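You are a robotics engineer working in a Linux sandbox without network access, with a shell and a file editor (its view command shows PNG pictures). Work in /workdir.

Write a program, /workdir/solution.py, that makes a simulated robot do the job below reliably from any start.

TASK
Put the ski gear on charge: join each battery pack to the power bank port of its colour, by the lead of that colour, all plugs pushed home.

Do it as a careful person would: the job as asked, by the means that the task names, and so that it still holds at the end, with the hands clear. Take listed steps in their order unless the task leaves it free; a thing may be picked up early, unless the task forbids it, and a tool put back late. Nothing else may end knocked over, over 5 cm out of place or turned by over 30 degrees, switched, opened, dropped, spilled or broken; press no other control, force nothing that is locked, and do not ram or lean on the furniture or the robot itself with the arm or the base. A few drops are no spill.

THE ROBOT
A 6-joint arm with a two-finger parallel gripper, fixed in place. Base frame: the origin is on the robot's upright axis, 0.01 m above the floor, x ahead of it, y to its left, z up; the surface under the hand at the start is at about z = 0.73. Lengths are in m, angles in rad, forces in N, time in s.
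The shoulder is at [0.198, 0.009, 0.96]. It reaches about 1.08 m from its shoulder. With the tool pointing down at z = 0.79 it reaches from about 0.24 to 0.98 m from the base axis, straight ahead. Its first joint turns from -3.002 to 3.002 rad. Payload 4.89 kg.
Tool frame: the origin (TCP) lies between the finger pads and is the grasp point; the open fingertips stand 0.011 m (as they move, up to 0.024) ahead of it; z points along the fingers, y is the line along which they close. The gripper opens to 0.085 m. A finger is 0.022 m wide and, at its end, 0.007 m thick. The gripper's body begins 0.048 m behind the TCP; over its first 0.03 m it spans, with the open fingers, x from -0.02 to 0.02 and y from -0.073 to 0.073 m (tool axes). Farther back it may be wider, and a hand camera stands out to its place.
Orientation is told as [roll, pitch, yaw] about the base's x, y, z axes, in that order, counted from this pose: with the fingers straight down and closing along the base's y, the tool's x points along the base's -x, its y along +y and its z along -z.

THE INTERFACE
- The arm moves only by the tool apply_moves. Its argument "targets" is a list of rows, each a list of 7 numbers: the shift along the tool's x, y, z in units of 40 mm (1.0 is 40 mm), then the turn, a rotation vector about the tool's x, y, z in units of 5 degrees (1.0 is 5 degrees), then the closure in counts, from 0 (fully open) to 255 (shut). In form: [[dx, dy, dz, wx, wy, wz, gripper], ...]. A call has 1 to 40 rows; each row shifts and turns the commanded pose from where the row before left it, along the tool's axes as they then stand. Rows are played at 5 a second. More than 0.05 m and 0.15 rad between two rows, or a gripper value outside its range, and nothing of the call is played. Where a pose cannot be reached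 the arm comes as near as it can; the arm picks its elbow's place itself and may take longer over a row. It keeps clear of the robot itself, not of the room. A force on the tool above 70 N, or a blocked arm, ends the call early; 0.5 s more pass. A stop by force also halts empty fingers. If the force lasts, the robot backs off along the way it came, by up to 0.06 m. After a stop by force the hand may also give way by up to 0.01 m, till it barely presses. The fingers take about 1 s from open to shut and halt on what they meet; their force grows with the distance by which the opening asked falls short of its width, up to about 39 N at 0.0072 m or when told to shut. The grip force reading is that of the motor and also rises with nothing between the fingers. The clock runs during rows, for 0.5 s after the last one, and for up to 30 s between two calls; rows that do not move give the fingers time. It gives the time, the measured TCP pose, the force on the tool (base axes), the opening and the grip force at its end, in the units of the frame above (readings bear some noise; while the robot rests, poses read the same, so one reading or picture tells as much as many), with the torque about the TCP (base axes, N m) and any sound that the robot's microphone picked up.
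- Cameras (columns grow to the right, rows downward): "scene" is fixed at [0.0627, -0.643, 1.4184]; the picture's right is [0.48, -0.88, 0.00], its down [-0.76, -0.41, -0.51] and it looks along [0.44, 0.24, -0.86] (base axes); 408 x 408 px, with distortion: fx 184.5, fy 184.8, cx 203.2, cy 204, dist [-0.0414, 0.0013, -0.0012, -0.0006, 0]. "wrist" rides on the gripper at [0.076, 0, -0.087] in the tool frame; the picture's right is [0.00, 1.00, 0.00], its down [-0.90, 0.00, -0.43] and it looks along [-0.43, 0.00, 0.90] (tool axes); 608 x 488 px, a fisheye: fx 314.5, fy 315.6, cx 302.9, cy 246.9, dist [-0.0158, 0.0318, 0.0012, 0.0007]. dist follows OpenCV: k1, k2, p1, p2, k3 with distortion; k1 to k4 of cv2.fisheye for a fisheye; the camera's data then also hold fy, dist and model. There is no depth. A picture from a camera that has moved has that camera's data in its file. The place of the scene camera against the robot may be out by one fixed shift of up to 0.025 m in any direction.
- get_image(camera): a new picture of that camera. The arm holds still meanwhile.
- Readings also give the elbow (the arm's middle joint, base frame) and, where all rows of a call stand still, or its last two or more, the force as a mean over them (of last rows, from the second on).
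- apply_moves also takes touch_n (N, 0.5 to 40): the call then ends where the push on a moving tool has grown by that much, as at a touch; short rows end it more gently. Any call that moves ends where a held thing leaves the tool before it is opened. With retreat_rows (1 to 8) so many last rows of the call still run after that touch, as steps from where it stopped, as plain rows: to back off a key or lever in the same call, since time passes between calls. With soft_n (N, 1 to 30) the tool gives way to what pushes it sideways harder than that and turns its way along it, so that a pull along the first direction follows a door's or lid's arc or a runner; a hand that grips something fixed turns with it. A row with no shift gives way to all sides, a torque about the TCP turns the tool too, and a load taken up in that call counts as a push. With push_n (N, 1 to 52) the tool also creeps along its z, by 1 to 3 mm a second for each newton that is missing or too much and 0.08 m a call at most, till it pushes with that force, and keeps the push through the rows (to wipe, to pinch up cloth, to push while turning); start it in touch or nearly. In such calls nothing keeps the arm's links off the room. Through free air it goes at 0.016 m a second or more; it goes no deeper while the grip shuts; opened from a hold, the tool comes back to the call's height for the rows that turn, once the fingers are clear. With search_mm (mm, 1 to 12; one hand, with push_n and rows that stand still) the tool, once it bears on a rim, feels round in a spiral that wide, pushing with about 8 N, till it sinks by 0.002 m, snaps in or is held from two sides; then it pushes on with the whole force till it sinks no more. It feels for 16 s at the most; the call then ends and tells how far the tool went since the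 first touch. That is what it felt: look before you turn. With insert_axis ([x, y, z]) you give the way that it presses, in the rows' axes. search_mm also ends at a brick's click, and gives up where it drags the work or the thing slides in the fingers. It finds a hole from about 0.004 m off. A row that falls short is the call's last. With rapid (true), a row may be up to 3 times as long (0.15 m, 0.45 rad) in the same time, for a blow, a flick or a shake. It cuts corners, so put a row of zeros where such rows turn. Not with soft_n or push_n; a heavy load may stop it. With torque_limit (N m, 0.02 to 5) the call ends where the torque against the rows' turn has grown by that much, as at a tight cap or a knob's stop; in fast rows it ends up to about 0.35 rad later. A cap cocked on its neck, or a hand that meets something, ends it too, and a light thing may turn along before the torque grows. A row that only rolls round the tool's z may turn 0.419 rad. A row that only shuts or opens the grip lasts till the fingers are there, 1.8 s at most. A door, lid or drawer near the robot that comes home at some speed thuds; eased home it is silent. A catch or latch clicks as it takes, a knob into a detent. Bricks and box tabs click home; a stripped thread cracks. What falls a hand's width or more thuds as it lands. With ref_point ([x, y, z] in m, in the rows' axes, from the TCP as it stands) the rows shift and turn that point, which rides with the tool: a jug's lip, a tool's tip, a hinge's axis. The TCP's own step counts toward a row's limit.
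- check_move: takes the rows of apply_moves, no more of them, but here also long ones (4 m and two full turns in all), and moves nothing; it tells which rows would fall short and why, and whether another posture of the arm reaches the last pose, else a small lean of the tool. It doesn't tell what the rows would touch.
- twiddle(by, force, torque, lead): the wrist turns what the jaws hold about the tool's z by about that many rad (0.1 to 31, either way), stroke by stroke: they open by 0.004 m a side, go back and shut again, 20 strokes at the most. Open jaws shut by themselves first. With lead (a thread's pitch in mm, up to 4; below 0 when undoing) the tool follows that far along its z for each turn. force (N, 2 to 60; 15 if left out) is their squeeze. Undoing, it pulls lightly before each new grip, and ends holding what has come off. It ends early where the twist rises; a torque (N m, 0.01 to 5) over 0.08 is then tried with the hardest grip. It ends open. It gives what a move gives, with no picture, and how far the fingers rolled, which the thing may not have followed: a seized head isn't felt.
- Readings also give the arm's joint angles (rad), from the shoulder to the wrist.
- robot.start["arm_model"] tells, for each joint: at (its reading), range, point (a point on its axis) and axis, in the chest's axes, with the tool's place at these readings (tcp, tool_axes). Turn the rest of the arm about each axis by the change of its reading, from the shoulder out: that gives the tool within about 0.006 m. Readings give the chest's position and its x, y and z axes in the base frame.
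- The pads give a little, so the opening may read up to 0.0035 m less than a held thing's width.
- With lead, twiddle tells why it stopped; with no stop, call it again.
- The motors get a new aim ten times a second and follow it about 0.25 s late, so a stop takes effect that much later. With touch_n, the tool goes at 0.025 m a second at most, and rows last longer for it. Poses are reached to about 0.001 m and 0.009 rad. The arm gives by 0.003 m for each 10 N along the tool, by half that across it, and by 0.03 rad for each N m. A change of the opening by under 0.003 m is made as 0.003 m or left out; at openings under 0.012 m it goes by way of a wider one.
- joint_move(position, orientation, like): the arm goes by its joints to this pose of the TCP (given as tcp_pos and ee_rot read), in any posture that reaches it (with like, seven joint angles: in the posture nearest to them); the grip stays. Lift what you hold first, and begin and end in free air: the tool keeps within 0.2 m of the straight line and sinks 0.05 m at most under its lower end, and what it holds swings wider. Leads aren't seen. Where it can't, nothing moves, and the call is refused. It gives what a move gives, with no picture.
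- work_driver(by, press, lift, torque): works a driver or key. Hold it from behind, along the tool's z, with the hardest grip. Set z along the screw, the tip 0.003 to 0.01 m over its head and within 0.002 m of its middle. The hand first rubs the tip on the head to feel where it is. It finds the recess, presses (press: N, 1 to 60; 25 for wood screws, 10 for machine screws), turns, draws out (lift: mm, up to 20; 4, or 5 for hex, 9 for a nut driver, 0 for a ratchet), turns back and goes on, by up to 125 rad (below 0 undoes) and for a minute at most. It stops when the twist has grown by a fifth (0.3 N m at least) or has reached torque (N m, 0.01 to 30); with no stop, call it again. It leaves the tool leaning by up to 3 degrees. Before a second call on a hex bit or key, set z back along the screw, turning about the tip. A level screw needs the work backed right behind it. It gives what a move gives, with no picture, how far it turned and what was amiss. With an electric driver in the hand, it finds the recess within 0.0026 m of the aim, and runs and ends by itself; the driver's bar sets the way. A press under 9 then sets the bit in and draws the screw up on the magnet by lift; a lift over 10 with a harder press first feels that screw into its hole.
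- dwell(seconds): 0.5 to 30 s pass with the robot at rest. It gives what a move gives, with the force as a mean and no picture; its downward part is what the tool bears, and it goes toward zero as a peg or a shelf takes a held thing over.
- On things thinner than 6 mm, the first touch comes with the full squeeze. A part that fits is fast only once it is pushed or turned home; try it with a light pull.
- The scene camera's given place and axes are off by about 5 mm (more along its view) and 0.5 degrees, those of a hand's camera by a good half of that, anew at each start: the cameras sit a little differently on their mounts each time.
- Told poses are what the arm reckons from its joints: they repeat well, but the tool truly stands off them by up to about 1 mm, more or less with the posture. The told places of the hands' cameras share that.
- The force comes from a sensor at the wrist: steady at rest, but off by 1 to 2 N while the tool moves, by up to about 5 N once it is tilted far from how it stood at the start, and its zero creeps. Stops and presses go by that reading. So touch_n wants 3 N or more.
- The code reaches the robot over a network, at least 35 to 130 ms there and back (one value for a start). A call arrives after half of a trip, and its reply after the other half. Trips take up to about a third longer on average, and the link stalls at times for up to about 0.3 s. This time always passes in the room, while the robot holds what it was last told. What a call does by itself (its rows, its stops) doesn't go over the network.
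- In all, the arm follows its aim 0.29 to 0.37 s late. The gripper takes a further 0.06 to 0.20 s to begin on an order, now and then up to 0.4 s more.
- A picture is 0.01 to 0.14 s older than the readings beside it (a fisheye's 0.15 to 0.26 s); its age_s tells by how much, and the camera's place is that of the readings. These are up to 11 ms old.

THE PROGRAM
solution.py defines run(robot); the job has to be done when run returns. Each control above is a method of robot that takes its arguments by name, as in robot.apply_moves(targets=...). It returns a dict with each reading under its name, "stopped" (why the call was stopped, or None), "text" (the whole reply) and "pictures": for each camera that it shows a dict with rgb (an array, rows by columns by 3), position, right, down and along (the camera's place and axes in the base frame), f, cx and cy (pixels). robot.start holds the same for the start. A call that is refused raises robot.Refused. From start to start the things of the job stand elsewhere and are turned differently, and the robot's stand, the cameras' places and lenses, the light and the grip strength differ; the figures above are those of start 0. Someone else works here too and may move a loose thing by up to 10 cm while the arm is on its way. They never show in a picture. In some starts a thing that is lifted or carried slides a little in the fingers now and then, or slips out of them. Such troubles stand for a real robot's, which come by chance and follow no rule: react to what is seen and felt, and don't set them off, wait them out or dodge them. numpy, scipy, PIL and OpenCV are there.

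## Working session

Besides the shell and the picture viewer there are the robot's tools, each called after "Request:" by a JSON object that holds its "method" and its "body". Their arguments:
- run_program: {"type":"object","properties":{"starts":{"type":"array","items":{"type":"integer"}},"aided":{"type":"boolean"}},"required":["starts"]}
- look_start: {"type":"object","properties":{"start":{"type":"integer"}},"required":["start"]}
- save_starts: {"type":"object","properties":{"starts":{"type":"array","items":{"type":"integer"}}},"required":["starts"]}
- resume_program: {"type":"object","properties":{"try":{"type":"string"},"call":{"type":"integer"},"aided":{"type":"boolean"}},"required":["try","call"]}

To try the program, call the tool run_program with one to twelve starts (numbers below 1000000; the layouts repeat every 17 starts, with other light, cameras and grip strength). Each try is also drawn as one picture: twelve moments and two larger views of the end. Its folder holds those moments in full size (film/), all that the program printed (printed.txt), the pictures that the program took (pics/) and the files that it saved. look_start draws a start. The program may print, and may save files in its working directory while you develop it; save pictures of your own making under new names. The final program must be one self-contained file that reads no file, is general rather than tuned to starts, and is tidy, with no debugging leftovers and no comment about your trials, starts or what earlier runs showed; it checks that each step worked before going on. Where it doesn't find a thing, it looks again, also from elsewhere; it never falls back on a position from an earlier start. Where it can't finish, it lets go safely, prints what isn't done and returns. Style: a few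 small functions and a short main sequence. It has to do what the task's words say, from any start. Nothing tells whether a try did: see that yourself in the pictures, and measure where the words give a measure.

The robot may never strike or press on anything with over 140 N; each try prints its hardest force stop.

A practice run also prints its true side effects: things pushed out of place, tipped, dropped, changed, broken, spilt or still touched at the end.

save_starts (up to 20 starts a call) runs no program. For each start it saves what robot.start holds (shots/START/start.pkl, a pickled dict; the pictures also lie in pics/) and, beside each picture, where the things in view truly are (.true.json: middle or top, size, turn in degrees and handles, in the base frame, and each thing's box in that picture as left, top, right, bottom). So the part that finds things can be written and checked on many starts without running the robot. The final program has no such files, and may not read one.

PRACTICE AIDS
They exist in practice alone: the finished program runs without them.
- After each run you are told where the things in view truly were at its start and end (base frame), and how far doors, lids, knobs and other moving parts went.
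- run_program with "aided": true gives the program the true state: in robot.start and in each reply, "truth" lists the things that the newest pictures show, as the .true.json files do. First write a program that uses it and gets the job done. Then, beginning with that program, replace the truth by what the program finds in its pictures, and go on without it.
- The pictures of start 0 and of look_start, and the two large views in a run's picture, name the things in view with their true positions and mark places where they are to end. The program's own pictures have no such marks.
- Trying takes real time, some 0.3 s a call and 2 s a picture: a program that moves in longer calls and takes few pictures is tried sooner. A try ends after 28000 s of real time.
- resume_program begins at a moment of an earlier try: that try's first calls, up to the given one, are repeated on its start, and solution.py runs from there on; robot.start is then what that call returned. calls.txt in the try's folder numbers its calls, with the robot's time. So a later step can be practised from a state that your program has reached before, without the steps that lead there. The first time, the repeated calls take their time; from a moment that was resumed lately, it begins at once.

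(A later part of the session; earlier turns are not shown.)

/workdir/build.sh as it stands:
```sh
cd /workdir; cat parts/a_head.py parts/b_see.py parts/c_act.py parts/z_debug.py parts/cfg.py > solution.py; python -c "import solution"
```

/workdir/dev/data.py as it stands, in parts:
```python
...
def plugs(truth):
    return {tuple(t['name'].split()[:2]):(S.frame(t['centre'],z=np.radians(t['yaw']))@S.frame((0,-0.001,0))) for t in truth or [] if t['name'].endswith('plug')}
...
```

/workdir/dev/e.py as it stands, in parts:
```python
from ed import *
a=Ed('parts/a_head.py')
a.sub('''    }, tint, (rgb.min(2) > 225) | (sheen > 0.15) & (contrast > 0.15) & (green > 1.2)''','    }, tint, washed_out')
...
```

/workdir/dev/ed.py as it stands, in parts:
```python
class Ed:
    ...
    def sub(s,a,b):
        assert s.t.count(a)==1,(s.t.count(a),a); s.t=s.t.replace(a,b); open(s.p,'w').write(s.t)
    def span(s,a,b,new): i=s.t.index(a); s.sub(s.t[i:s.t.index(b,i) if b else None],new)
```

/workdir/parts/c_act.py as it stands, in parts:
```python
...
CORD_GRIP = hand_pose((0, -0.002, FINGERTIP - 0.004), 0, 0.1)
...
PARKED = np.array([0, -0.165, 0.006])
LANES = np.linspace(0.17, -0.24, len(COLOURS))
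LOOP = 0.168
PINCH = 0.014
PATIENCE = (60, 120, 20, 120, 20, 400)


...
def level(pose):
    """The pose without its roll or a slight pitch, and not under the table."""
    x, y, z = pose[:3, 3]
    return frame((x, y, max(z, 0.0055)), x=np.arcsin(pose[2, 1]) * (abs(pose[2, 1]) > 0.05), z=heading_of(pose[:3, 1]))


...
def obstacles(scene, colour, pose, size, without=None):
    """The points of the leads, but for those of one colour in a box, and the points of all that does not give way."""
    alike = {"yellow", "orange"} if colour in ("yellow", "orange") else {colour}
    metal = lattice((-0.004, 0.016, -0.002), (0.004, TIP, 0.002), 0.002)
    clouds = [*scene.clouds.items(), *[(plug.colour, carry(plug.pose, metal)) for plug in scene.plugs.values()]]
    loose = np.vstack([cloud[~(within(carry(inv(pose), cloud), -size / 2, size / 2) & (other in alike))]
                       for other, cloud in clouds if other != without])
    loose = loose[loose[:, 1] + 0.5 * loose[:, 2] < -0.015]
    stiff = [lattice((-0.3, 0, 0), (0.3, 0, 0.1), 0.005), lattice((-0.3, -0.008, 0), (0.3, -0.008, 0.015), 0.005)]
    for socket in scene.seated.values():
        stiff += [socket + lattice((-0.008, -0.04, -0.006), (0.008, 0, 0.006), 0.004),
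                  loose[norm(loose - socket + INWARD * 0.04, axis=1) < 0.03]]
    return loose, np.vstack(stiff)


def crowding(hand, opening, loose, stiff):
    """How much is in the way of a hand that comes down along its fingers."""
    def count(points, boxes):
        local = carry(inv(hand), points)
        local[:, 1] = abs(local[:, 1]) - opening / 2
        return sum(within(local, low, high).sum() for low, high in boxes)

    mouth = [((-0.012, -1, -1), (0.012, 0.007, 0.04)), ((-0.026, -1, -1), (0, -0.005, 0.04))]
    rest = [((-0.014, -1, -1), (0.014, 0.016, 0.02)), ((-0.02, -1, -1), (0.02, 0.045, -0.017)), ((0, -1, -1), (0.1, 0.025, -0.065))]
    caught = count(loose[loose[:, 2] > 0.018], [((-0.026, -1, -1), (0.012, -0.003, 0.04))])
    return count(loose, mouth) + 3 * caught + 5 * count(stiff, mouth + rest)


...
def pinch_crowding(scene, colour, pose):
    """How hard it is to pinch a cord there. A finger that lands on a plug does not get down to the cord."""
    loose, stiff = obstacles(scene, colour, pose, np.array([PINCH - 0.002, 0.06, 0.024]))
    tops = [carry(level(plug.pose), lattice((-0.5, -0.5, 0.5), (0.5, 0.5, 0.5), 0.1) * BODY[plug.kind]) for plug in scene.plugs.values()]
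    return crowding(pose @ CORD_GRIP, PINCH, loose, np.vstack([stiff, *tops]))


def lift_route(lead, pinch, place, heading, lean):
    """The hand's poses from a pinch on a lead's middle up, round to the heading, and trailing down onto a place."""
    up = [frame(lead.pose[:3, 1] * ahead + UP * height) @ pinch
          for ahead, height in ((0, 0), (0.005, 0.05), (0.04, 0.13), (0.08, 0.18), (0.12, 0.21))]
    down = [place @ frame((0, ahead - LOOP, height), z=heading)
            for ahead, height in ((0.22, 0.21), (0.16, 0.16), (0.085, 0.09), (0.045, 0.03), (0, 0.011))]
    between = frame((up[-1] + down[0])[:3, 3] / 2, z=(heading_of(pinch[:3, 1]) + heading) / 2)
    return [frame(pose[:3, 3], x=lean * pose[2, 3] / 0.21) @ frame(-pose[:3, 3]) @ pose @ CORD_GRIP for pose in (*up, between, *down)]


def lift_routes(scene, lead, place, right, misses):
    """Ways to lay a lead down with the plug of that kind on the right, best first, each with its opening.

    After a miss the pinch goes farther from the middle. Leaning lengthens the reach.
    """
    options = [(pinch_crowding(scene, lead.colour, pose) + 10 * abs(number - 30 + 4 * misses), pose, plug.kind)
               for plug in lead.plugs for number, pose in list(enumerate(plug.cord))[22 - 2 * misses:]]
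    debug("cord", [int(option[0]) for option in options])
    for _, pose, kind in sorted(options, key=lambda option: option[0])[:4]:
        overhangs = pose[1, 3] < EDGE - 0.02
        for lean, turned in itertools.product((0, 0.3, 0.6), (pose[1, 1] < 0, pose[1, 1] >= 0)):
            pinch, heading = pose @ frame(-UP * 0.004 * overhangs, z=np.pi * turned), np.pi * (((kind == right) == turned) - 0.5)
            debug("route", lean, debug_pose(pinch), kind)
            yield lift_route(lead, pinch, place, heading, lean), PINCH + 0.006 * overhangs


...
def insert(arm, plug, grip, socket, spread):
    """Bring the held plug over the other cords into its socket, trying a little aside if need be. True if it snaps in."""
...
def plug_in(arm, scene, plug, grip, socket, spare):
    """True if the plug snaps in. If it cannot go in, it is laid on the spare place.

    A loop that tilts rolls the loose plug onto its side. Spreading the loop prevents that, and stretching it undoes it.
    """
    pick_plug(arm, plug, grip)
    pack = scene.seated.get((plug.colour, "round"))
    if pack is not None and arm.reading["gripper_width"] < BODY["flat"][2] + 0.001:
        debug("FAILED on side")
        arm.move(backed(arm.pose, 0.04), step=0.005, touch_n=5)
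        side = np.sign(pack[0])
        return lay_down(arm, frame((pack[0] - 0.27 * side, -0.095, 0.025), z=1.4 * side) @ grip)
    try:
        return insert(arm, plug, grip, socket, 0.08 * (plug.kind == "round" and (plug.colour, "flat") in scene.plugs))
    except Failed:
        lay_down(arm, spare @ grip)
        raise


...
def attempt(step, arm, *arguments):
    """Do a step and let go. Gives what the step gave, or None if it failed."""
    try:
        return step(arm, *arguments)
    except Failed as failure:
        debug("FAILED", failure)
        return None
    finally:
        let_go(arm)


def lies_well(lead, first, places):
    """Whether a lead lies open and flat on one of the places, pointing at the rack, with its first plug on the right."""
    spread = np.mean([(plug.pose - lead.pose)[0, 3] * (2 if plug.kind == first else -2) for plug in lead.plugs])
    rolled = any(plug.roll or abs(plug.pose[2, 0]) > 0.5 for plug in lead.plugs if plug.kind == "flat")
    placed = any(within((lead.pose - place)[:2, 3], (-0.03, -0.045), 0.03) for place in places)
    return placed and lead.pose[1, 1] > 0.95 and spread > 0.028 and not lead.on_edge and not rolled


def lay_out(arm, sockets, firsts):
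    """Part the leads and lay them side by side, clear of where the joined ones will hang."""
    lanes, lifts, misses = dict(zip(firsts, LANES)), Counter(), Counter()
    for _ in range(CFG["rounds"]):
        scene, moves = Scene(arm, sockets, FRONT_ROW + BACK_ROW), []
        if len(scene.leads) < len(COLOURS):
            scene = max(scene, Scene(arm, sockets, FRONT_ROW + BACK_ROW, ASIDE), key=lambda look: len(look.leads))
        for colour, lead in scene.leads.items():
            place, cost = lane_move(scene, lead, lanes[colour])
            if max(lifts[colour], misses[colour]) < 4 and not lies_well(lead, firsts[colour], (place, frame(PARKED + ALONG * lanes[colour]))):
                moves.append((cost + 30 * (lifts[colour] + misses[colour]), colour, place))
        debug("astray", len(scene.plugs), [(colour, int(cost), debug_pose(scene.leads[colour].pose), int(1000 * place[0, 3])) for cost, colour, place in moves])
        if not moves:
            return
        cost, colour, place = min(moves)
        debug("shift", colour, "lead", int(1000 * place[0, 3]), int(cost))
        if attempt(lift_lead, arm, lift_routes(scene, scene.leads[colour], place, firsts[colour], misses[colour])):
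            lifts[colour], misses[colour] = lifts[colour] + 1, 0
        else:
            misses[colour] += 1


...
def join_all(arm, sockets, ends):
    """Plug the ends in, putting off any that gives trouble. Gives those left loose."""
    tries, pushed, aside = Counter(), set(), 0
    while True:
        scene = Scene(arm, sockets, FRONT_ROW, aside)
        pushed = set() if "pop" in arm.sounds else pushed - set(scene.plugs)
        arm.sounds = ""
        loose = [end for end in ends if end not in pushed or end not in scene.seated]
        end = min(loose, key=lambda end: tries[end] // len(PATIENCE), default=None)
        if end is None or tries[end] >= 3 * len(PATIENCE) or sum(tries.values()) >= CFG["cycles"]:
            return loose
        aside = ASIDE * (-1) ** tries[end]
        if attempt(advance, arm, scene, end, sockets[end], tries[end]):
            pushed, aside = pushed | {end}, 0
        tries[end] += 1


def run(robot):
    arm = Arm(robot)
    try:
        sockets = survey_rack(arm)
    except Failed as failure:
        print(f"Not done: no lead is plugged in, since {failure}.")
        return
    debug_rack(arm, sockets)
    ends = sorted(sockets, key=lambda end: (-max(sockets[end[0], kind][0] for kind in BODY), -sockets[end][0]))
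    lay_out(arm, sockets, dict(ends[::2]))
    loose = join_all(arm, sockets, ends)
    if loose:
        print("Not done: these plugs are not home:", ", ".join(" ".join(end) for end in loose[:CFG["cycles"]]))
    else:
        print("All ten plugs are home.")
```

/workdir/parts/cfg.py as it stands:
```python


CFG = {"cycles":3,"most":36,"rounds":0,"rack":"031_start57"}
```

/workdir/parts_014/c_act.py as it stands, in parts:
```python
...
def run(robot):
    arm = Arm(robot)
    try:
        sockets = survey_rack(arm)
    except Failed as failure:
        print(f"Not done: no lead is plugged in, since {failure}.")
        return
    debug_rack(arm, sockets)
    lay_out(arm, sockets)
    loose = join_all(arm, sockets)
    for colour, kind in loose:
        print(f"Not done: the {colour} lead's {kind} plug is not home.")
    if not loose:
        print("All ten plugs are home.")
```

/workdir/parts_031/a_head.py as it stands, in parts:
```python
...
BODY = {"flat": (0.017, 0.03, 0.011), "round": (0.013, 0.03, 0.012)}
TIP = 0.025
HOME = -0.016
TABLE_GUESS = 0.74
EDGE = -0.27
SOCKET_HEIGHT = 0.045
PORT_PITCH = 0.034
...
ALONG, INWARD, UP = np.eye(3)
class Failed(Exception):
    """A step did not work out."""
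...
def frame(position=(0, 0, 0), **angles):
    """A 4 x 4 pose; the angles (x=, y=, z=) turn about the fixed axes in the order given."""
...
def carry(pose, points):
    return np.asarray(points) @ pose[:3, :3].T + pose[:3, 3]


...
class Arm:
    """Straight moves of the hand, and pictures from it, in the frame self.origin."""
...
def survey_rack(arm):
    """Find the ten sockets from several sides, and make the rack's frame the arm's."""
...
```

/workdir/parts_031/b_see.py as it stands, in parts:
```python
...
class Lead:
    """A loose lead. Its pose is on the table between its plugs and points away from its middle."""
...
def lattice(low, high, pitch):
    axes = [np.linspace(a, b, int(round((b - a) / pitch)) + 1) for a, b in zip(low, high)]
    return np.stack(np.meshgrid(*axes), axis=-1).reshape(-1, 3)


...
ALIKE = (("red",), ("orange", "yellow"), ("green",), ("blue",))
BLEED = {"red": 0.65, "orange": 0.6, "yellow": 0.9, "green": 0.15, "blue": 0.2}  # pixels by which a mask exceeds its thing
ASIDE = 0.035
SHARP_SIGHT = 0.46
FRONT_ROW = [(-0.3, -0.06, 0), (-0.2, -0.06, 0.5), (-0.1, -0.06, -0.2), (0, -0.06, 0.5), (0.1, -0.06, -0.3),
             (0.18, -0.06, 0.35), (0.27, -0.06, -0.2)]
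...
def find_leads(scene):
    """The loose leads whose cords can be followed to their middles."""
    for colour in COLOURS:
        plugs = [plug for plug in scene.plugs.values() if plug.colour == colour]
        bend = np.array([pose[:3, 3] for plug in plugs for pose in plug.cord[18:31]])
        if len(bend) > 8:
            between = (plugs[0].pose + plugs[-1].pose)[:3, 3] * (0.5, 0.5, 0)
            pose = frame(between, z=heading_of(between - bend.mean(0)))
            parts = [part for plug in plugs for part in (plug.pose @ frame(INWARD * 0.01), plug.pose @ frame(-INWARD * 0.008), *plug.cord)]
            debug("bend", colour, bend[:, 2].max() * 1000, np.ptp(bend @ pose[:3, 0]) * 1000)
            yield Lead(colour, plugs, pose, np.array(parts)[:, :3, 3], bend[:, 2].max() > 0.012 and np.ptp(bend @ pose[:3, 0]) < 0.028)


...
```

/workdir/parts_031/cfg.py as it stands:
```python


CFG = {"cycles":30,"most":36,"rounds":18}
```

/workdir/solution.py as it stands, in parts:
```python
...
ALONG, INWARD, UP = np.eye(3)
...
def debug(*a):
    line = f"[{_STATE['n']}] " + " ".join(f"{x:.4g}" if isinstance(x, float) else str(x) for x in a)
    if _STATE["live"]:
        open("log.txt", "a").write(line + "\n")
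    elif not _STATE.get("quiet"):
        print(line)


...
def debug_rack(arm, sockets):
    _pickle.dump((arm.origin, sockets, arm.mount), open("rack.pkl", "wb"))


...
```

```bash
cd /workdir; python3 - <<'E'
import sys; sys.path.insert(0,'dev')
from ed import Ed
c=Ed('parts/c_act.py')
c.sub('''    except Failed as failure:
        debug("FAILED", failure)
        return None
''','''    except (Failed, arm.robot.Refused) as failure:
        debug("FAILED", failure)
        print(f"Looking again, since {failure}.")
        return None
''')
c.sub('''Spreading the loop prevents that, and stretching it undoes it.
''','''Spreading the loop prevents that; let go on a
    stretched cord just over the table, the plug turns flat again.
''')
c.span('def run(robot):',None,'''def working_order(sockets):
    """The ends of the leads, lead by lead from right to left."""
    return sorted(sockets, key=lambda end: (-max(sockets[end[0], kind][0] for kind in BODY), -sockets[end][0]))


def run(robot):
    arm = Arm(robot)
    try:
        sockets = survey_rack(arm)
        debug_rack(arm, sockets)
        ends = working_order(sockets)
        lay_out(arm, sockets, dict(ends[::2]))
        join_all(arm, sockets, ends)
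        print("All ten plugs are home.")
    except (Failed, robot.Refused) as failure:
        print(f"Not done: the gear is not all on charge, since {failure}.")
''')
c.sub('''putting off any that gives trouble. Gives those left loose."""''','''putting off any that gives trouble, till a fresh look shows them all in their sockets."""''')
c.sub('''        end = min(loose, key=lambda end: tries[end] // len(PATIENCE), default=None)
        if end is None or tries[end] >= 3 * len(PATIENCE) or sum(tries.values()) >= CFG["cycles"]:
            return loose
''','''        if not loose:
            return
        end = min(loose, key=lambda end: tries[end] // len(PATIENCE))
        if tries[end] >= 3 * len(PATIENCE) or sum(tries.values()) >= CFG["cycles"]:
            raise Failed("these plugs are not home: " + ", ".join(map(" ".join, loose)))
''')
c.sub('PATIENCE = (60, 120, 20, 120, 20, 400)\n','PATIENCE = (60, 120, 20, 120, 20, 400)  # the crowding at which a plug is still gripped, attempt by attempt\n')
c.sub('LOOP = 0.168\n','LOOP = 0.168  # from the plugs of a folded lead to its middle\n')
c.sub('PINCH = 0.014\n','PINCH = 0.014  # the opening with which a cord is approached\n')
c.sub('''    alike = {"yellow", "orange"} if colour in ("yellow", "orange") else {colour}
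''','''    alike = next(colours for colours in ALIKE if colour in colours)
''')
c.sub('''    rest = [((-0.014, -1, -1), (0.014, 0.016, 0.02)), ((-0.02, -1, -1), (0.02, 0.045, -0.017)), ((0, -1, -1), (0.1, 0.025, -0.065))]
''','''    rest = [((-0.014, -1, -1), (0.014, 0.016, 0.02)), ((-0.02, -1, -1), (0.02, 0.045, -0.017)),
            ((0, -1, -1), (0.1, 0.025, -0.065))]
''')
c.sub('''    tops = [carry(level(plug.pose), lattice((-0.5, -0.5, 0.5), (0.5, 0.5, 0.5), 0.1) * BODY[plug.kind]) for plug in scene.plugs.values()]
''','''    top = lattice((-0.5, -0.5, 0.5), (0.5, 0.5, 0.5), 0.1)
    tops = [carry(level(plug.pose), top * BODY[plug.kind]) for plug in scene.plugs.values()]
''')
c.sub('''frame(-pose[:3, 3]) @ pose @ CORD_GRIP for pose in (*up, between, *down)]''','''frame(-pose[:3, 3]) @ pose @ CORD_GRIP
            for pose in (*up, between, *down)]''')
c.sub('''            pinch, heading = pose @ frame(-UP * 0.004 * overhangs, z=np.pi * turned), np.pi * (((kind == right) == turned) - 0.5)
''','''            pinch = pose @ frame(-UP * 0.004 * overhangs, z=np.pi * turned)
            heading = np.pi / 2 if (kind == right) == turned else -np.pi / 2
''')
c.sub('''            if max(lifts[colour], misses[colour]) < 4 and not lies_well(lead, firsts[colour], (place, frame(PARKED + ALONG * lanes[colour]))):
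''','''            ready = lies_well(lead, firsts[colour], (place, frame(PARKED + ALONG * lanes[colour])))
            if not ready and max(lifts[colour], misses[colour]) < 4:
''')
a=Ed('parts/a_head.py')
a.sub('''TIP = 0.025
HOME = -0.016
TABLE_GUESS = 0.74
EDGE = -0.27
''','''TIP = 0.025  # from a plug's middle to the end of its metal
HOME = -0.016  # from a socket to the middle of a plug that is pushed home
TABLE_GUESS = 0.74  # only for aiming the first close looks
EDGE = -0.27  # the table's front edge
''')
b=Ed('parts/b_see.py')
b.sub('ASIDE = 0.035\n','ASIDE = 0.035  # how far the camera steps aside for a second look\n')
b.sub('SHARP_SIGHT = 0.46\n','SHARP_SIGHT = 0.46  # farther off, a cord is too thin to be sure to show\n')
E
echo '

CFG = {"cycles":300,"most":36,"rounds":18}' > parts/cfg.py
cat > final.sh <<'E'
cat parts/a_head.py parts/b_see.py parts/c_act.py | grep -vE '^\s*debug' | sed -e 's/ or sum(tries.values()) >= CFG\["cycles"\]//' -e 's/CFG\["most"\]/36/' -e 's/CFG\["rounds"\]/18/' -e 's/cost, colour, place = min(moves)/_, colour, place = min(moves)/' > solution.py
E
sh final.sh; grep -nE 'debug|CFG|truth|pickle|open\(' solution.py; python3 -c "import solution"; python3 -m pyflakes solution.py 2>&1 | head; wc solution.py; awk 'length>130{print FNR": "length}' solution.py; python3 - <<'E'
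import re,ast
s=open('/workdir/solution.py').read(); t=ast.parse(s)
names=[n.name for n in ast.walk(t) if isinstance(n,(ast.FunctionDef,ast.ClassDef))]+[n.id for n in ast.walk(t) if isinstance(n,ast.Name) and isinstance(n.ctx,ast.Store)]
print([n for n in set(names) if len(re.findall(r'\b'+n+r'\b',s))<2])
E
sed -n '/^# ---- The job/,$p' solution.py
```

```text
python3.13: No module named pyflakes
  951  6106 46859 solution.py
498: 139
499: 135
['run']
# ---- The job

def attempt(step, arm, *arguments):
    """Do a step and let go. Gives what the step gave, or None if it failed."""
    try:
        return step(arm, *arguments)
    except (Failed, arm.robot.Refused) as failure:
        print(f"Looking again, since {failure}.")
        return None
    finally:
        let_go(arm)


def lies_well(lead, first, places):
    """Whether a lead lies open and flat on one of the places, pointing at the rack, with its first plug on the right."""
    spread = np.mean([(plug.pose - lead.pose)[0, 3] * (2 if plug.kind == first else -2) for plug in lead.plugs])
    rolled = any(plug.roll or abs(plug.pose[2, 0]) > 0.5 for plug in lead.plugs if plug.kind == "flat")
    placed = any(within((lead.pose - place)[:2, 3], (-0.03, -0.045), 0.03) for place in places)
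    return placed and lead.pose[1, 1] > 0.95 and spread > 0.028 and not lead.on_edge and not rolled


def lay_out(arm, sockets, firsts):
    """Part the leads and lay them side by side, clear of where the joined ones will hang."""
    lanes, lifts, misses = dict(zip(firsts, LANES)), Counter(), Counter()
    for _ in range(18):
        scene, moves = Scene(arm, sockets, FRONT_ROW + BACK_ROW), []
        if len(scene.leads) < len(COLOURS):
            scene = max(scene, Scene(arm, sockets, FRONT_ROW + BACK_ROW, ASIDE), key=lambda look: len(look.leads))
        for colour, lead in scene.leads.items():
            place, cost = lane_move(scene, lead, lanes[colour])
            ready = lies_well(lead, firsts[colour], (place, frame(PARKED + ALONG * lanes[colour])))
            if not ready and max(lifts[colour], misses[colour]) < 4:
                moves.append((cost + 30 * (lifts[colour] + misses[colour]), colour, place))
        if not moves:
            return
        _, colour, place = min(moves)
        if attempt(lift_lead, arm, lift_routes(scene, scene.leads[colour], place, firsts[colour], misses[colour])):
            lifts[colour], misses[colour] = lifts[colour] + 1, 0
        else:
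            misses[colour] += 1


def advance(arm, scene, end, socket, tries):
    """Do the next thing that one end of a lead needs. True if it is home then."""
    if end in scene.seated:
        return press_again(arm, socket)
    if end not in scene.plugs and tries % len(PATIENCE) == 0:
        raise Failed("the plug was not found")
    plug = scene.plugs.get(end) or trace_plug(scene, *end)
    spare = free_place(scene, plug)
    if plug_crowding(scene, plug) <= PATIENCE[tries % len(PATIENCE)]:
        for grip in grips_for(arm, socket):
            if arm.reaches(over(level(plug.pose) @ grip), level(plug.pose) @ grip):
                return plug_in(arm, scene, plug, grip, socket, spare)
    return draw_plug(arm, scene, plug, spare)


def join_all(arm, sockets, ends):
    """Plug the ends in, putting off any that gives trouble, till a fresh look shows them all in their sockets."""
    tries, pushed, aside = Counter(), set(), 0
    while True:
        scene = Scene(arm, sockets, FRONT_ROW, aside)
        pushed = set() if "pop" in arm.sounds else pushed - set(scene.plugs)
        arm.sounds = ""
        loose = [end for end in ends if end not in pushed or end not in scene.seated]
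        if not loose:
            return
        end = min(loose, key=lambda end: tries[end] // len(PATIENCE))
        if tries[end] >= 3 * len(PATIENCE):
            raise Failed("these plugs are not home: " + ", ".join(map(" ".join, loose)))
        aside = ASIDE * (-1) ** tries[end]
        if attempt(advance, arm, scene, end, sockets[end], tries[end]):
            pushed, aside = pushed | {end}, 0
        tries[end] += 1


def working_order(sockets):
    """The ends of the leads, lead by lead from right to left."""
    return sorted(sockets, key=lambda end: (-max(sockets[end[0], kind][0] for kind in BODY), -sockets[end][0]))


def run(robot):
    arm = Arm(robot)
    try:
        sockets = survey_rack(arm)
        ends = working_order(sockets)
        lay_out(arm, sockets, dict(ends[::2]))
        join_all(arm, sockets, ends)
        print("All ten plugs are home.")
    except (Failed, robot.Refused) as failure:
        print(f"Not done: the gear is not all on charge, since {failure}.")
```

```bash
cd /workdir; python3 - <<'E'
import sys; sys.path.insert(0,'dev')
from ed import Ed
b=Ed('parts/b_see.py')
b.sub('''            parts = [part for plug in plugs for part in (plug.pose @ frame(INWARD * 0.01), plug.pose @ frame(-INWARD * 0.008), *plug.cord)]
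''','''            parts = [part for plug in plugs
                     for part in (plug.pose @ frame(INWARD * 0.01), plug.pose @ frame(-INWARD * 0.008), *plug.cord)]
''')
b.sub('''            yield Lead(colour, plugs, pose, np.array(parts)[:, :3, 3], bend[:, 2].max() > 0.012 and np.ptp(bend @ pose[:3, 0]) < 0.028)
''','''            on_edge = bend[:, 2].max() > 0.012 and np.ptp(bend @ pose[:3, 0]) < 0.028
            yield Lead(colour, plugs, pose, np.array(parts)[:, :3, 3], on_edge)
''')
E
sh final.sh; python3 -c "import solution"; cp -r parts parts_033; cp solution.py solution_033.py; md5sum solution.py
```

```text
2f16f77cca562d0c8758400815d9b760  solution.py
```

Request:
{"method": "run_program", "body": {"starts": [105,109,110,111,114,115,117,120,129,142]}}

```text
start 105: the program ran to its end; ended at 1425 s after 753 calls; force stops 0; side effects: none; picture: runs/033_start105/film.png
truly, at the start (base frame, m): red charging lead middle [0.569, -0.524, 0.734]; red flat plug middle [0.625, -0.609, 0.737], turned -160.0 degrees; red round plug middle [0.581, -0.625, 0.737], turned -160.0 degrees; orange charging lead middle [0.665, -0.451, 0.734]; orange flat plug middle [0.7, -0.547, 0.737], turned -173.0 degrees; orange round plug middle [0.654, -0.553, 0.737], turned -173.0 degrees; yellow charging lead middle [0.438, -0.511, 0.736]; yellow flat plug middle [0.509, -0.571, 0.737], turned -149.0 degrees; yellow round plug middle [0.479, -0.612, 0.737], turned -153.0 degrees; blue charging lead middle [0.409, -0.524, 0.734]; blue flat plug middle [0.425, -0.624, 0.737], turned 180.0 degrees; blue round plug middle [0.379, -0.621, 0.737], turned 176.0 degrees; green charging lead middle [0.303, -0.508, 0.734]; green flat plug middle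 [0.3, -0.61, 0.737], turned 165.0 degrees; green round plug middle [0.255, -0.598, 0.737], turned 165.0 degrees; finial nut middle [-0.067, -0.67, 0.743], turned 9.0 degrees
truly, at the end (base frame, m): red charging lead middle [0.599, -0.58, 0.768]; red flat plug middle [0.49, -0.671, 0.776], turned 9.0 degrees; red round plug middle [0.732, -0.63, 0.777], turned 10.0 degrees; orange charging lead middle [0.581, -0.563, 0.762]; orange flat plug middle [0.523, -0.665, 0.776], turned 9.0 degrees; orange round plug middle [0.668, -0.641, 0.777], turned 10.0 degrees; yellow charging lead middle [0.517, -0.577, 0.759]; yellow flat plug middle [0.456, -0.676, 0.776], turned 9.0 degrees; yellow round plug middle [0.604, -0.652, 0.776], turned 10.0 degrees; blue charging lead middle [0.331, -0.601, 0.755]; blue flat plug middle [0.389, -0.687, 0.776], turned -171.0 degrees; blue round plug middle [0.308, -0.701, 0.776], turned -171.0 degrees; green charging lead middle [0.319, -0.613, 0.755]; green flat plug middle [0.423, -0.682, 0.776], turned -170.0 degrees; green round plug middle [0.244, -0.712, 0.776], turned -171.0 degrees; carousel post middle [0.057, -0.796, 0.811], turned -171.0 degrees
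All ten plugs are home.

start 109: the program ran to its end; ended at 1406 s after 734 calls; force stops 0; side effects: none; picture: runs/033_start109/film.png
truly, at the start (base frame, m): red charging lead middle [0.627, -0.427, 0.738]; red flat plug middle [0.602, -0.526, 0.741], turned 152.0 degrees; red round plug middle [0.562, -0.504, 0.742], turned 151.0 degrees; orange charging lead middle [0.694, -0.46, 0.738]; orange flat plug middle [0.715, -0.559, 0.741], turned -180.0 degrees; orange round plug middle [0.669, -0.559, 0.742], turned -180.0 degrees; yellow charging lead middle [0.507, -0.429, 0.738]; yellow flat plug middle [0.513, -0.53, 0.741], turned 170.0 degrees; yellow round plug middle [0.467, -0.522, 0.742], turned 170.0 degrees; blue charging lead middle [0.347, -0.424, 0.738]; blue flat plug middle [0.381, -0.52, 0.741], turned -173.0 degrees; blue round plug middle [0.336, -0.525, 0.742], turned -173.0 degrees; green charging lead middle [0.221, -0.447, 0.738]; green flat plug middle [0.257, -0.542, 0.741], turned -172.0 degrees; green round plug middle [0.212, -0.548, 0.742], turned -172.0 degrees; carousel post middle [0.032, -0.677, 0.815], turned -177.0 degrees
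truly, at the end (base frame, m): red charging lead middle [0.595, -0.522, 0.773]; red flat plug middle [0.476, -0.6, 0.781], turned 1.0 degrees; red round plug middle [0.721, -0.587, 0.781], turned 4.0 degrees; orange charging lead middle [0.578, -0.502, 0.772]; orange flat plug middle [0.51, -0.598, 0.781], turned 3.0 degrees; orange round plug middle [0.656, -0.59, 0.782], turned 3.0 degrees; yellow charging lead middle [0.512, -0.509, 0.761]; yellow flat plug middle [0.442, -0.602, 0.781], turned 3.0 degrees; yellow round plug middle [0.591, -0.594, 0.781], turned 3.0 degrees; blue charging lead middle [0.327, -0.513, 0.76]; blue flat plug middle [0.374, -0.606, 0.781], turned -177.0 degrees; blue round plug middle [0.292, -0.61, 0.781], turned -177.0 degrees; green charging lead middle [0.312, -0.524, 0.76]; green flat plug middle [0.408, -0.604, 0.781], turned -177.0 degrees; green round plug middle [0.227, -0.614, 0.781], turned -177.0 degrees; carousel post middle [0.032, -0.677, 0.815], turned -177.0 degrees
All ten plugs are home.

start 110: the program ran to its end; ended at 1506 s after 793 calls; force stops 0; side effects: none; picture: runs/033_start110/film.png
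truly, at the start (base frame, m): red charging lead middle [0.482, -0.588, 0.742]; red flat plug middle [0.501, -0.687, 0.743], turned 180.0 degrees; red round plug middle [0.456, -0.686, 0.744], turned 180.0 degrees; orange charging lead middle [0.544, -0.63, 0.741]; orange flat plug middle [0.6, -0.716, 0.743], turned -162.0 degrees; orange round plug middle [0.556, -0.73, 0.744], turned -163.0 degrees; yellow charging lead middle [0.413, -0.606, 0.74]; yellow flat plug middle [0.408, -0.707, 0.743], turned 164.0 degrees; yellow round plug middle [0.364, -0.695, 0.744], turned 164.0 degrees; blue charging lead middle [0.32, -0.555, 0.74]; blue flat plug middle [0.319, -0.657, 0.743], turned 166.0 degrees; blue round plug middle [0.274, -0.646, 0.744], turned 166.0 degrees; green charging lead middle [0.226, -0.518, 0.74]; green flat plug middle [0.223, -0.62, 0.743], turned 166.0 degrees; green round plug middle [0.179, -0.609, 0.744], turned 166.0 degrees; carousel post middle [-0.08, -0.724, 0.817], turned 172.0 degrees
truly, at the end (base frame, m): red charging lead middle [0.502, -0.68, 0.775]; red flat plug middle [0.371, -0.733, 0.783], turned -8.0 degrees; red round plug middle [0.614, -0.768, 0.783], turned -7.0 degrees; orange charging lead middle [0.492, -0.658, 0.771]; orange flat plug middle [0.404, -0.738, 0.782], turned -8.0 degrees; orange round plug middle [0.549, -0.759, 0.783], turned -8.0 degrees; yellow charging lead middle [0.424, -0.649, 0.766]; yellow flat plug middle [0.337, -0.729, 0.782], turned -8.0 degrees; yellow round plug middle [0.485, -0.75, 0.782], turned -8.0 degrees; blue charging lead middle [0.241, -0.619, 0.761]; blue flat plug middle [0.269, -0.719, 0.782], turned 172.0 degrees; blue round plug middle [0.188, -0.708, 0.783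], turned 172.0 degrees; green charging lead middle [0.226, -0.628, 0.762]; green flat plug middle [0.303, -0.724, 0.782], turned 172.0 degrees; green round plug middle [0.124, -0.699, 0.783], turned 172.0 degrees; carousel post middle [-0.08, -0.724, 0.817], turned 172.0 degrees
All ten plugs are home.

start 111: the program ran to its end; ended at 1415 s after 782 calls; force stops 0; side effects: none; picture: runs/033_start111/film.png
truly, at the start (base frame, m): red charging lead middle [0.427, -0.692, 0.738]; red flat plug middle [0.443, -0.793, 0.741], turned 176.0 degrees; red round plug middle [0.397, -0.79, 0.742], turned 176.0 degrees; orange charging lead middle [0.511, -0.705, 0.738]; orange flat plug middle [0.544, -0.801, 0.741], turned -174.0 degrees; orange round plug middle [0.498, -0.806, 0.742], turned -174.0 degrees; yellow charging lead middle [0.313, -0.657, 0.738]; yellow flat plug middle [0.336, -0.756, 0.741], turned -179.0 degrees; yellow round plug middle [0.29, -0.757, 0.742], turned -179.0 degrees; blue charging lead middle [0.213, -0.598, 0.738]; blue flat plug middle [0.216, -0.7, 0.741], turned 169.0 degrees; blue round plug middle [0.171, -0.691, 0.742], turned 169.0 degrees; green charging lead middle [0.091, -0.59, 0.738]; green flat plug middle [0.094, -0.692, 0.741], turned 169.0 degrees; green round plug middle [0.049, -0.683, 0.742], turned 169.0 degrees
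truly, at the end (base frame, m): red charging lead middle [0.431, -0.752, 0.773]; red flat plug middle [0.295, -0.793, 0.781], turned -14.0 degrees; red round plug middle [0.534, -0.85, 0.781], turned -12.0 degrees; orange charging lead middle [0.42, -0.728, 0.771]; orange flat plug middle [0.328, -0.801, 0.781], turned -13.0 degrees; orange round plug middle [0.471, -0.835, 0.782], turned -12.0 degrees; yellow charging lead middle [0.356, -0.715, 0.763]; yellow flat plug middle [0.262, -0.786, 0.781], turned -13.0 degrees; yellow round plug middle [0.407, -0.82, 0.781], turned -13.0 degrees; blue charging lead middle [0.176, -0.668, 0.759]; blue flat plug middle [0.196, -0.77, 0.781], turned 167.0 degrees; blue round plug middle [0.115, -0.752, 0.781], turned 167.0 degrees; green charging lead middle [0.159, -0.674, 0.759]; green flat plug middle [0.228, -0.778, 0.78], turned 167.0 degrees; green round plug middle [0.052, -0.737, 0.78], turned 166.0 degrees; carousel post middle [-0.153, -0.743, 0.815], turned 167.0 degrees
All ten plugs are home.

start 114: the program ran to its end; ended at 1409 s after 777 calls; force stops 0; side effects: none; picture: runs/033_start114/film.png
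truly, at the start (base frame, m): red charging lead middle [0.512, -0.571, 0.752]; red flat plug middle [0.552, -0.664, 0.755], turned -170.0 degrees; red round plug middle [0.507, -0.673, 0.755], turned -170.0 degrees; orange charging lead middle [0.607, -0.542, 0.751]; orange flat plug middle [0.669, -0.623, 0.755], turned -155.0 degrees; orange round plug middle [0.627, -0.642, 0.755], turned -155.0 degrees; yellow charging lead middle [0.438, -0.643, 0.752]; yellow flat plug middle [0.466, -0.741, 0.755], turned -177.0 degrees; yellow round plug middle [0.42, -0.744, 0.755], turned -177.0 degrees; blue charging lead middle [0.344, -0.64, 0.752]; blue flat plug middle [0.377, -0.737, 0.755], turned -174.0 degrees; blue round plug middle [0.331, -0.742, 0.755], turned -174.0 degrees; green charging lead middle [0.276, -0.628, 0.752]; green flat plug middle [0.282, -0.729, 0.755], turned 170.0 degrees; green round plug middle [0.237, -0.722, 0.755], turned 170.0 degrees
truly, at the end (base frame, m): red charging lead middle [0.584, -0.709, 0.787]; red flat plug middle [0.456, -0.772, 0.794], turned -2.0 degrees; red round plug middle [0.701, -0.782, 0.794], turned -2.0 degrees; orange charging lead middle [0.567, -0.686, 0.778]; orange flat plug middle [0.49, -0.774, 0.794], turned -2.0 degrees; orange round plug middle [0.636, -0.779, 0.794], turned -2.0 degrees; yellow charging lead middle [0.5, -0.686, 0.776]; yellow flat plug middle [0.422, -0.771, 0.794], turned -2.0 degrees; yellow round plug middle [0.571, -0.777, 0.794], turned -2.0 degrees; blue charging lead middle [0.315, -0.672, 0.773]; blue flat plug middle [0.354, -0.769, 0.794], turned 178.0 degrees; blue round plug middle [0.271, -0.766, 0.794], turned 178.0 degrees; green charging lead middle [0.299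, -0.681, 0.774]; green flat plug middle [0.388, -0.77, 0.794], turned 178.0 degrees; carousel post middle [0.007, -0.809, 0.829], turned 178.0 degrees; turntable spindle middle [-0.075, -0.806, 0.843], turned 178.0 degrees
All ten plugs are home.

start 115: the program ran to its end; ended at 1430 s after 775 calls; force stops 0; side effects: none; picture: runs/033_start115/film.png
truly, at the start (base frame, m): red charging lead middle [0.503, -0.468, 0.748]; red flat plug middle [0.522, -0.568, 0.751], turned 178.0 degrees; red round plug middle [0.476, -0.567, 0.752], turned 178.0 degrees; orange charging lead middle [0.682, -0.544, 0.748]; orange flat plug middle [0.723, -0.637, 0.751], turned -170.0 degrees; orange round plug middle [0.678, -0.646, 0.752], turned -170.0 degrees; yellow charging lead middle [0.482, -0.544, 0.749]; yellow flat plug middle [0.522, -0.64, 0.751], turned -178.0 degrees; yellow round plug middle [0.476, -0.642, 0.752], turned -178.0 degrees; blue charging lead middle [0.414, -0.503, 0.748]; blue flat plug middle [0.391, -0.602, 0.751], turned 154.0 degrees; blue round plug middle [0.349, -0.582, 0.752], turned 154.0 degrees; green charging lead middle [0.239, -0.5, 0.748]; green flat plug middle [0.267, -0.598, 0.751], turned -177.0 degrees; green round plug middle [0.221, -0.6, 0.752], turned -177.0 degrees; carousel post middle [0.024, -0.712, 0.825], turned 177.0 degrees
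truly, at the end (base frame, m): red charging lead middle [0.603, -0.616, 0.785]; red flat plug middle [0.473, -0.679, 0.791], turned -3.0 degrees; red round plug middle [0.719, -0.69, 0.791], turned -2.0 degrees; orange charging lead middle [0.585, -0.592, 0.779]; orange flat plug middle [0.507, -0.68, 0.791], turned -3.0 degrees; orange round plug middle [0.654, -0.687, 0.791], turned -2.0 degrees; yellow charging lead middle [0.528, -0.593, 0.773]; yellow flat plug middle [0.439, -0.677, 0.791], turned -3.0 degrees; yellow round plug middle [0.589, -0.684, 0.791], turned -2.0 degrees; blue charging lead middle [0.334, -0.577, 0.769]; blue flat plug middle [0.371, -0.674, 0.791], turned 178.0 degrees; blue round plug middle [0.289, -0.671, 0.791], turned 178.0 degrees; green charging lead middle [0.318, -0.586, 0.771]; green flat plug middle [0.405, -0.676, 0.791], turned 178.0 degrees; green round plug middle [0.224, -0.668, 0.791], turned 177.0 degrees; carousel post middle [0.024, -0.712, 0.825], turned 177.0 degrees
All ten plugs are home.

start 117: the program ran to its end; ended at 1333 s after 725 calls; force stops 0; side effects: none; picture: runs/033_start117/film.png
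truly, at the start (base frame, m): red charging lead middle [0.576, -0.367, 0.742]; red flat plug middle [0.623, -0.458, 0.745], turned -166.0 degrees; red round plug middle [0.578, -0.469, 0.745], turned -166.0 degrees; orange charging lead middle [0.682, -0.388, 0.742]; orange flat plug middle [0.73, -0.478, 0.745], turned -165.0 degrees; orange round plug middle [0.686, -0.49, 0.745], turned -165.0 degrees; yellow charging lead middle [0.491, -0.382, 0.742]; yellow flat plug middle [0.501, -0.483, 0.745], turned 173.0 degrees; yellow round plug middle [0.455, -0.478, 0.745], turned 173.0 degrees; blue charging lead middle [0.364, -0.386, 0.742]; blue flat plug middle [0.414, -0.475, 0.745], turned -164.0 degrees; blue round plug middle [0.37, -0.488, 0.745], turned -164.0 degrees; green charging lead middle [0.283, -0.382, 0.742]; green flat plug middle [0.327, -0.473, 0.745], turned -167.0 degrees; green round plug middle [0.283, -0.483, 0.745], turned -167.0 degrees
truly, at the end (base frame, m): red charging lead middle [0.615, -0.465, 0.775]; red flat plug middle [0.496, -0.543, 0.784], turned 3.0 degrees; red round plug middle [0.741, -0.529, 0.784], turned 4.0 degrees; orange charging lead middle [0.597, -0.447, 0.769]; orange flat plug middle [0.53, -0.541, 0.784], turned 3.0 degrees; orange round plug middle [0.677, -0.533, 0.784], turned 3.0 degrees; yellow charging lead middle [0.532, -0.452, 0.765]; yellow flat plug middle [0.462, -0.545, 0.784], turned 3.0 degrees; yellow round plug middle [0.612, -0.537, 0.784], turned 4.0 degrees; blue charging lead middle [0.346, -0.456, 0.764]; blue flat plug middle [0.394, -0.549, 0.784], turned -176.0 degrees; blue round plug middle [0.312, -0.554, 0.784], turned -177.0 degrees; green charging lead middle [0.332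, -0.467, 0.765]; green flat plug middle [0.428, -0.547, 0.784], turned -176.0 degrees; green round plug middle [0.248, -0.558, 0.784], turned -177.0 degrees; carousel post middle [0.053, -0.623, 0.819], turned -177.0 degrees
All ten plugs are home.

start 120: the program ran to its end; ended at 1421 s after 790 calls; force stops 0; side effects: none; picture: runs/033_start120/film.png
truly, at the start (base frame, m): red charging lead middle [0.553, -0.497, 0.744]; red flat plug middle [0.583, -0.594, 0.747], turned -176.0 degrees; red round plug middle [0.537, -0.597, 0.748], turned -176.0 degrees; orange charging lead middle [0.736, -0.543, 0.744]; orange flat plug middle [0.725, -0.644, 0.747], turned 160.0 degrees; orange round plug middle [0.681, -0.629, 0.748], turned 160.0 degrees; yellow charging lead middle [0.461, -0.506, 0.744]; yellow flat plug middle [0.496, -0.602, 0.747], turned -173.0 degrees; yellow round plug middle [0.45, -0.607, 0.748], turned -173.0 degrees; blue charging lead middle [0.363, -0.52, 0.745]; blue flat plug middle [0.375, -0.621, 0.747], turned 174.0 degrees; blue round plug middle [0.329, -0.616, 0.748], turned 174.0 degrees; green charging lead middle [0.355, -0.458, 0.745]; green flat plug middle [0.302, -0.545, 0.748], turned 134.0 degrees; green round plug middle [0.267, -0.512, 0.748], turned 135.0 degrees
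truly, at the end (base frame, m): red charging lead middle [0.597, -0.604, 0.779]; red flat plug middle [0.468, -0.664, 0.787], turned -5.0 degrees; red round plug middle [0.713, -0.686, 0.787], turned -5.0 degrees; orange charging lead middle [0.583, -0.583, 0.773]; orange flat plug middle [0.502, -0.667, 0.787], turned -5.0 degrees; orange round plug middle [0.648, -0.68, 0.788], turned -5.0 degrees; yellow charging lead middle [0.516, -0.58, 0.768]; yellow flat plug middle [0.434, -0.661, 0.787], turned -5.0 degrees; yellow round plug middle [0.584, -0.675, 0.787], turned -5.0 degrees; blue charging lead middle [0.332, -0.556, 0.766]; blue flat plug middle [0.367, -0.655, 0.787], turned 175.0 degrees; blue round plug middle [0.285, -0.648, 0.787], turned 175.0 degrees; green charging lead middle [0.317, -0.566, 0.765]; green flat plug middle [0.4, -0.658, 0.787], turned 175.0 degrees; green round plug middle [0.22, -0.642, 0.787], turned 175.0 degrees; carousel post middle [0.018, -0.677, 0.821], turned 175.0 degrees
All ten plugs are home.

start 129: the program ran to its end; ended at 1379 s after 756 calls; force stops 0; side effects: none; picture: runs/033_start129/film.png
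truly, at the start (base frame, m): red charging lead middle [0.674, -0.371, 0.753]; red flat plug middle [0.674, -0.474, 0.755], turned 165.0 degrees; red round plug middle [0.63, -0.461, 0.755], turned 171.0 degrees; orange charging lead middle [0.695, -0.364, 0.753]; orange flat plug middle [0.78, -0.414, 0.755], turned -139.0 degrees; orange round plug middle [0.753, -0.454, 0.755], turned -135.0 degrees; yellow charging lead middle [0.545, -0.395, 0.752]; yellow flat plug middle [0.576, -0.492, 0.755], turned -175.0 degrees; yellow round plug middle [0.53, -0.496, 0.755], turned -175.0 degrees; blue charging lead middle [0.436, -0.394, 0.752]; blue flat plug middle [0.472, -0.489, 0.755], turned -172.0 degrees; blue round plug middle [0.426, -0.495, 0.755], turned -172.0 degrees; green charging lead middle [0.321, -0.46, 0.752]; green flat plug middle [0.345, -0.559, 0.755], turned -179.0 degrees; green round plug middle [0.299, -0.56, 0.755], turned -179.0 degrees
truly, at the end (base frame, m): red charging lead middle [0.671, -0.447, 0.787]; red flat plug middle [0.565, -0.542, 0.794], turned 11.0 degrees; red round plug middle [0.806, -0.492, 0.794], turned 12.0 degrees; orange charging lead middle [0.653, -0.43, 0.781]; orange flat plug middle [0.599, -0.535, 0.794], turned 11.0 degrees; orange round plug middle [0.743, -0.505, 0.794], turned 12.0 degrees; yellow charging lead middle [0.587, -0.445, 0.777]; yellow flat plug middle [0.532, -0.549, 0.794], turned 11.0 degrees; yellow round plug middle [0.679, -0.519, 0.794], turned 12.0 degrees; blue charging lead middle [0.405, -0.478, 0.773]; blue flat plug middle [0.465, -0.562, 0.794], turned -168.0 degrees; blue round plug middle [0.385, -0.579, 0.794], turned -168.0 degrees; green charging lead middle [0.394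, -0.492, 0.771]; green flat plug middle [0.499, -0.556, 0.794], turned -168.0 degrees; green round plug middle [0.322, -0.592, 0.794], turned -169.0 degrees; carousel post middle [0.138, -0.684, 0.829], turned -168.0 degrees
All ten plugs are home.

start 142: the program ran to its end; ended at 2056 s after 1199 calls; force stops 0; side effects: gear lead red usb on the floor; gear lead red dc on the floor; picture: runs/033_start142/film.png
truly, at the start (base frame, m): red charging lead middle [0.43, -0.494, 0.751]; red flat plug middle [0.456, -0.592, 0.754], turned -179.0 degrees; red round plug middle [0.41, -0.594, 0.754], turned -179.0 degrees; orange charging lead middle [0.509, -0.563, 0.751]; orange flat plug middle [0.534, -0.662, 0.754], turned -179.0 degrees; orange round plug middle [0.488, -0.663, 0.754], turned -179.0 degrees; yellow charging lead middle [0.352, -0.51, 0.751]; yellow flat plug middle [0.356, -0.611, 0.754], turned 169.0 degrees; yellow round plug middle [0.311, -0.603, 0.754], turned 169.0 degrees; blue charging lead middle [0.177, -0.531, 0.752]; blue flat plug middle [0.237, -0.605, 0.754], turned -162.0 degrees; blue round plug middle [0.197, -0.637, 0.754], turned -155.0 degrees; green charging lead middle [0.146, -0.511, 0.751]; green flat plug middle [0.146, -0.613, 0.754], turned 170.0 degrees; green round plug middle [0.102, -0.602, 0.754], turned 168.0 degrees; carousel post middle [-0.127, -0.689, 0.828], turned 173.0 degrees
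truly, at the end (base frame, m): red charging lead middle [0.614, -0.198, 0.011]; red round plug middle [0.575, -0.032, 0.014], turned 11.0 degrees; orange charging lead middle [0.44, -0.618, 0.777]; orange flat plug middle [0.356, -0.698, 0.793], turned -7.0 degrees; orange round plug middle [0.502, -0.717, 0.793], turned -7.0 degrees; yellow charging lead middle [0.375, -0.61, 0.775]; yellow flat plug middle [0.289, -0.689, 0.793], turned -7.0 degrees; yellow round plug middle [0.438, -0.709, 0.793], turned -7.0 degrees; blue charging lead middle [0.189, -0.582, 0.772]; blue flat plug middle [0.222, -0.681, 0.793], turned 172.0 degrees; blue round plug middle [0.14, -0.67, 0.793], turned 173.0 degrees; green charging lead middle [0.175, -0.589, 0.773]; green flat plug middle [0.255, -0.685, 0.793], turned 173.0 degrees; green round plug middle [0.076, -0.662, 0.793], turned 173.0 degrees; carousel post middle [-0.127, -0.689, 0.828], turned 173.0 degrees; forest scene leaflet middle [0.184, -0.877, 0.881], turned -7.0 degrees
Looking again, since the plug was not found.
Looking again, since the plug was not found.
Looking again, since the plug was not found.
Looking again, since the plug was not found.
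Looking again, since the plug was not found.
Looking again, since the plug was not found.
Looking again, since the plug was not found.
Looking again, since the plug was not found.
Looking again, since the plug was not found.
Looking again, since the plug was not found.
Looking again, since the plug was not found.
Looking again, since the plug was not found.
Looking again, since the plug was not found.
Looking again, since the plug was not found.
Looking again, since the plug was not found.
Looking again, since the plug was not found.
Looking again, since the plug was not found.
Looking again, since the plug was not found.
Looking again, since the plug was not found.
Looking again, since the plug was not found.
Looking again, since the plug was not found.
Looking again, since the plug was not found.
Looking again, since the plug was not found.
Looking again, since the plug was not found.
Looking again, since the plug was not found.
Looking again, since the plug was not found.
Looking again, since the plug was not found.
Looking again, since the plug was not found.
Looking again, since the plug was not found.
Looking again, since the plug was not found.
Looking again, since the plug was not found.
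Looking again, since the plug was not found.
Looking again, since the plug was not found.
Looking again, since the plug was not found.
Looking again, since the plug was not found.
Looking again, since the plug was not found.
Not done: the gear is not all on charge, since these plugs are not home: red flat, red round.
```

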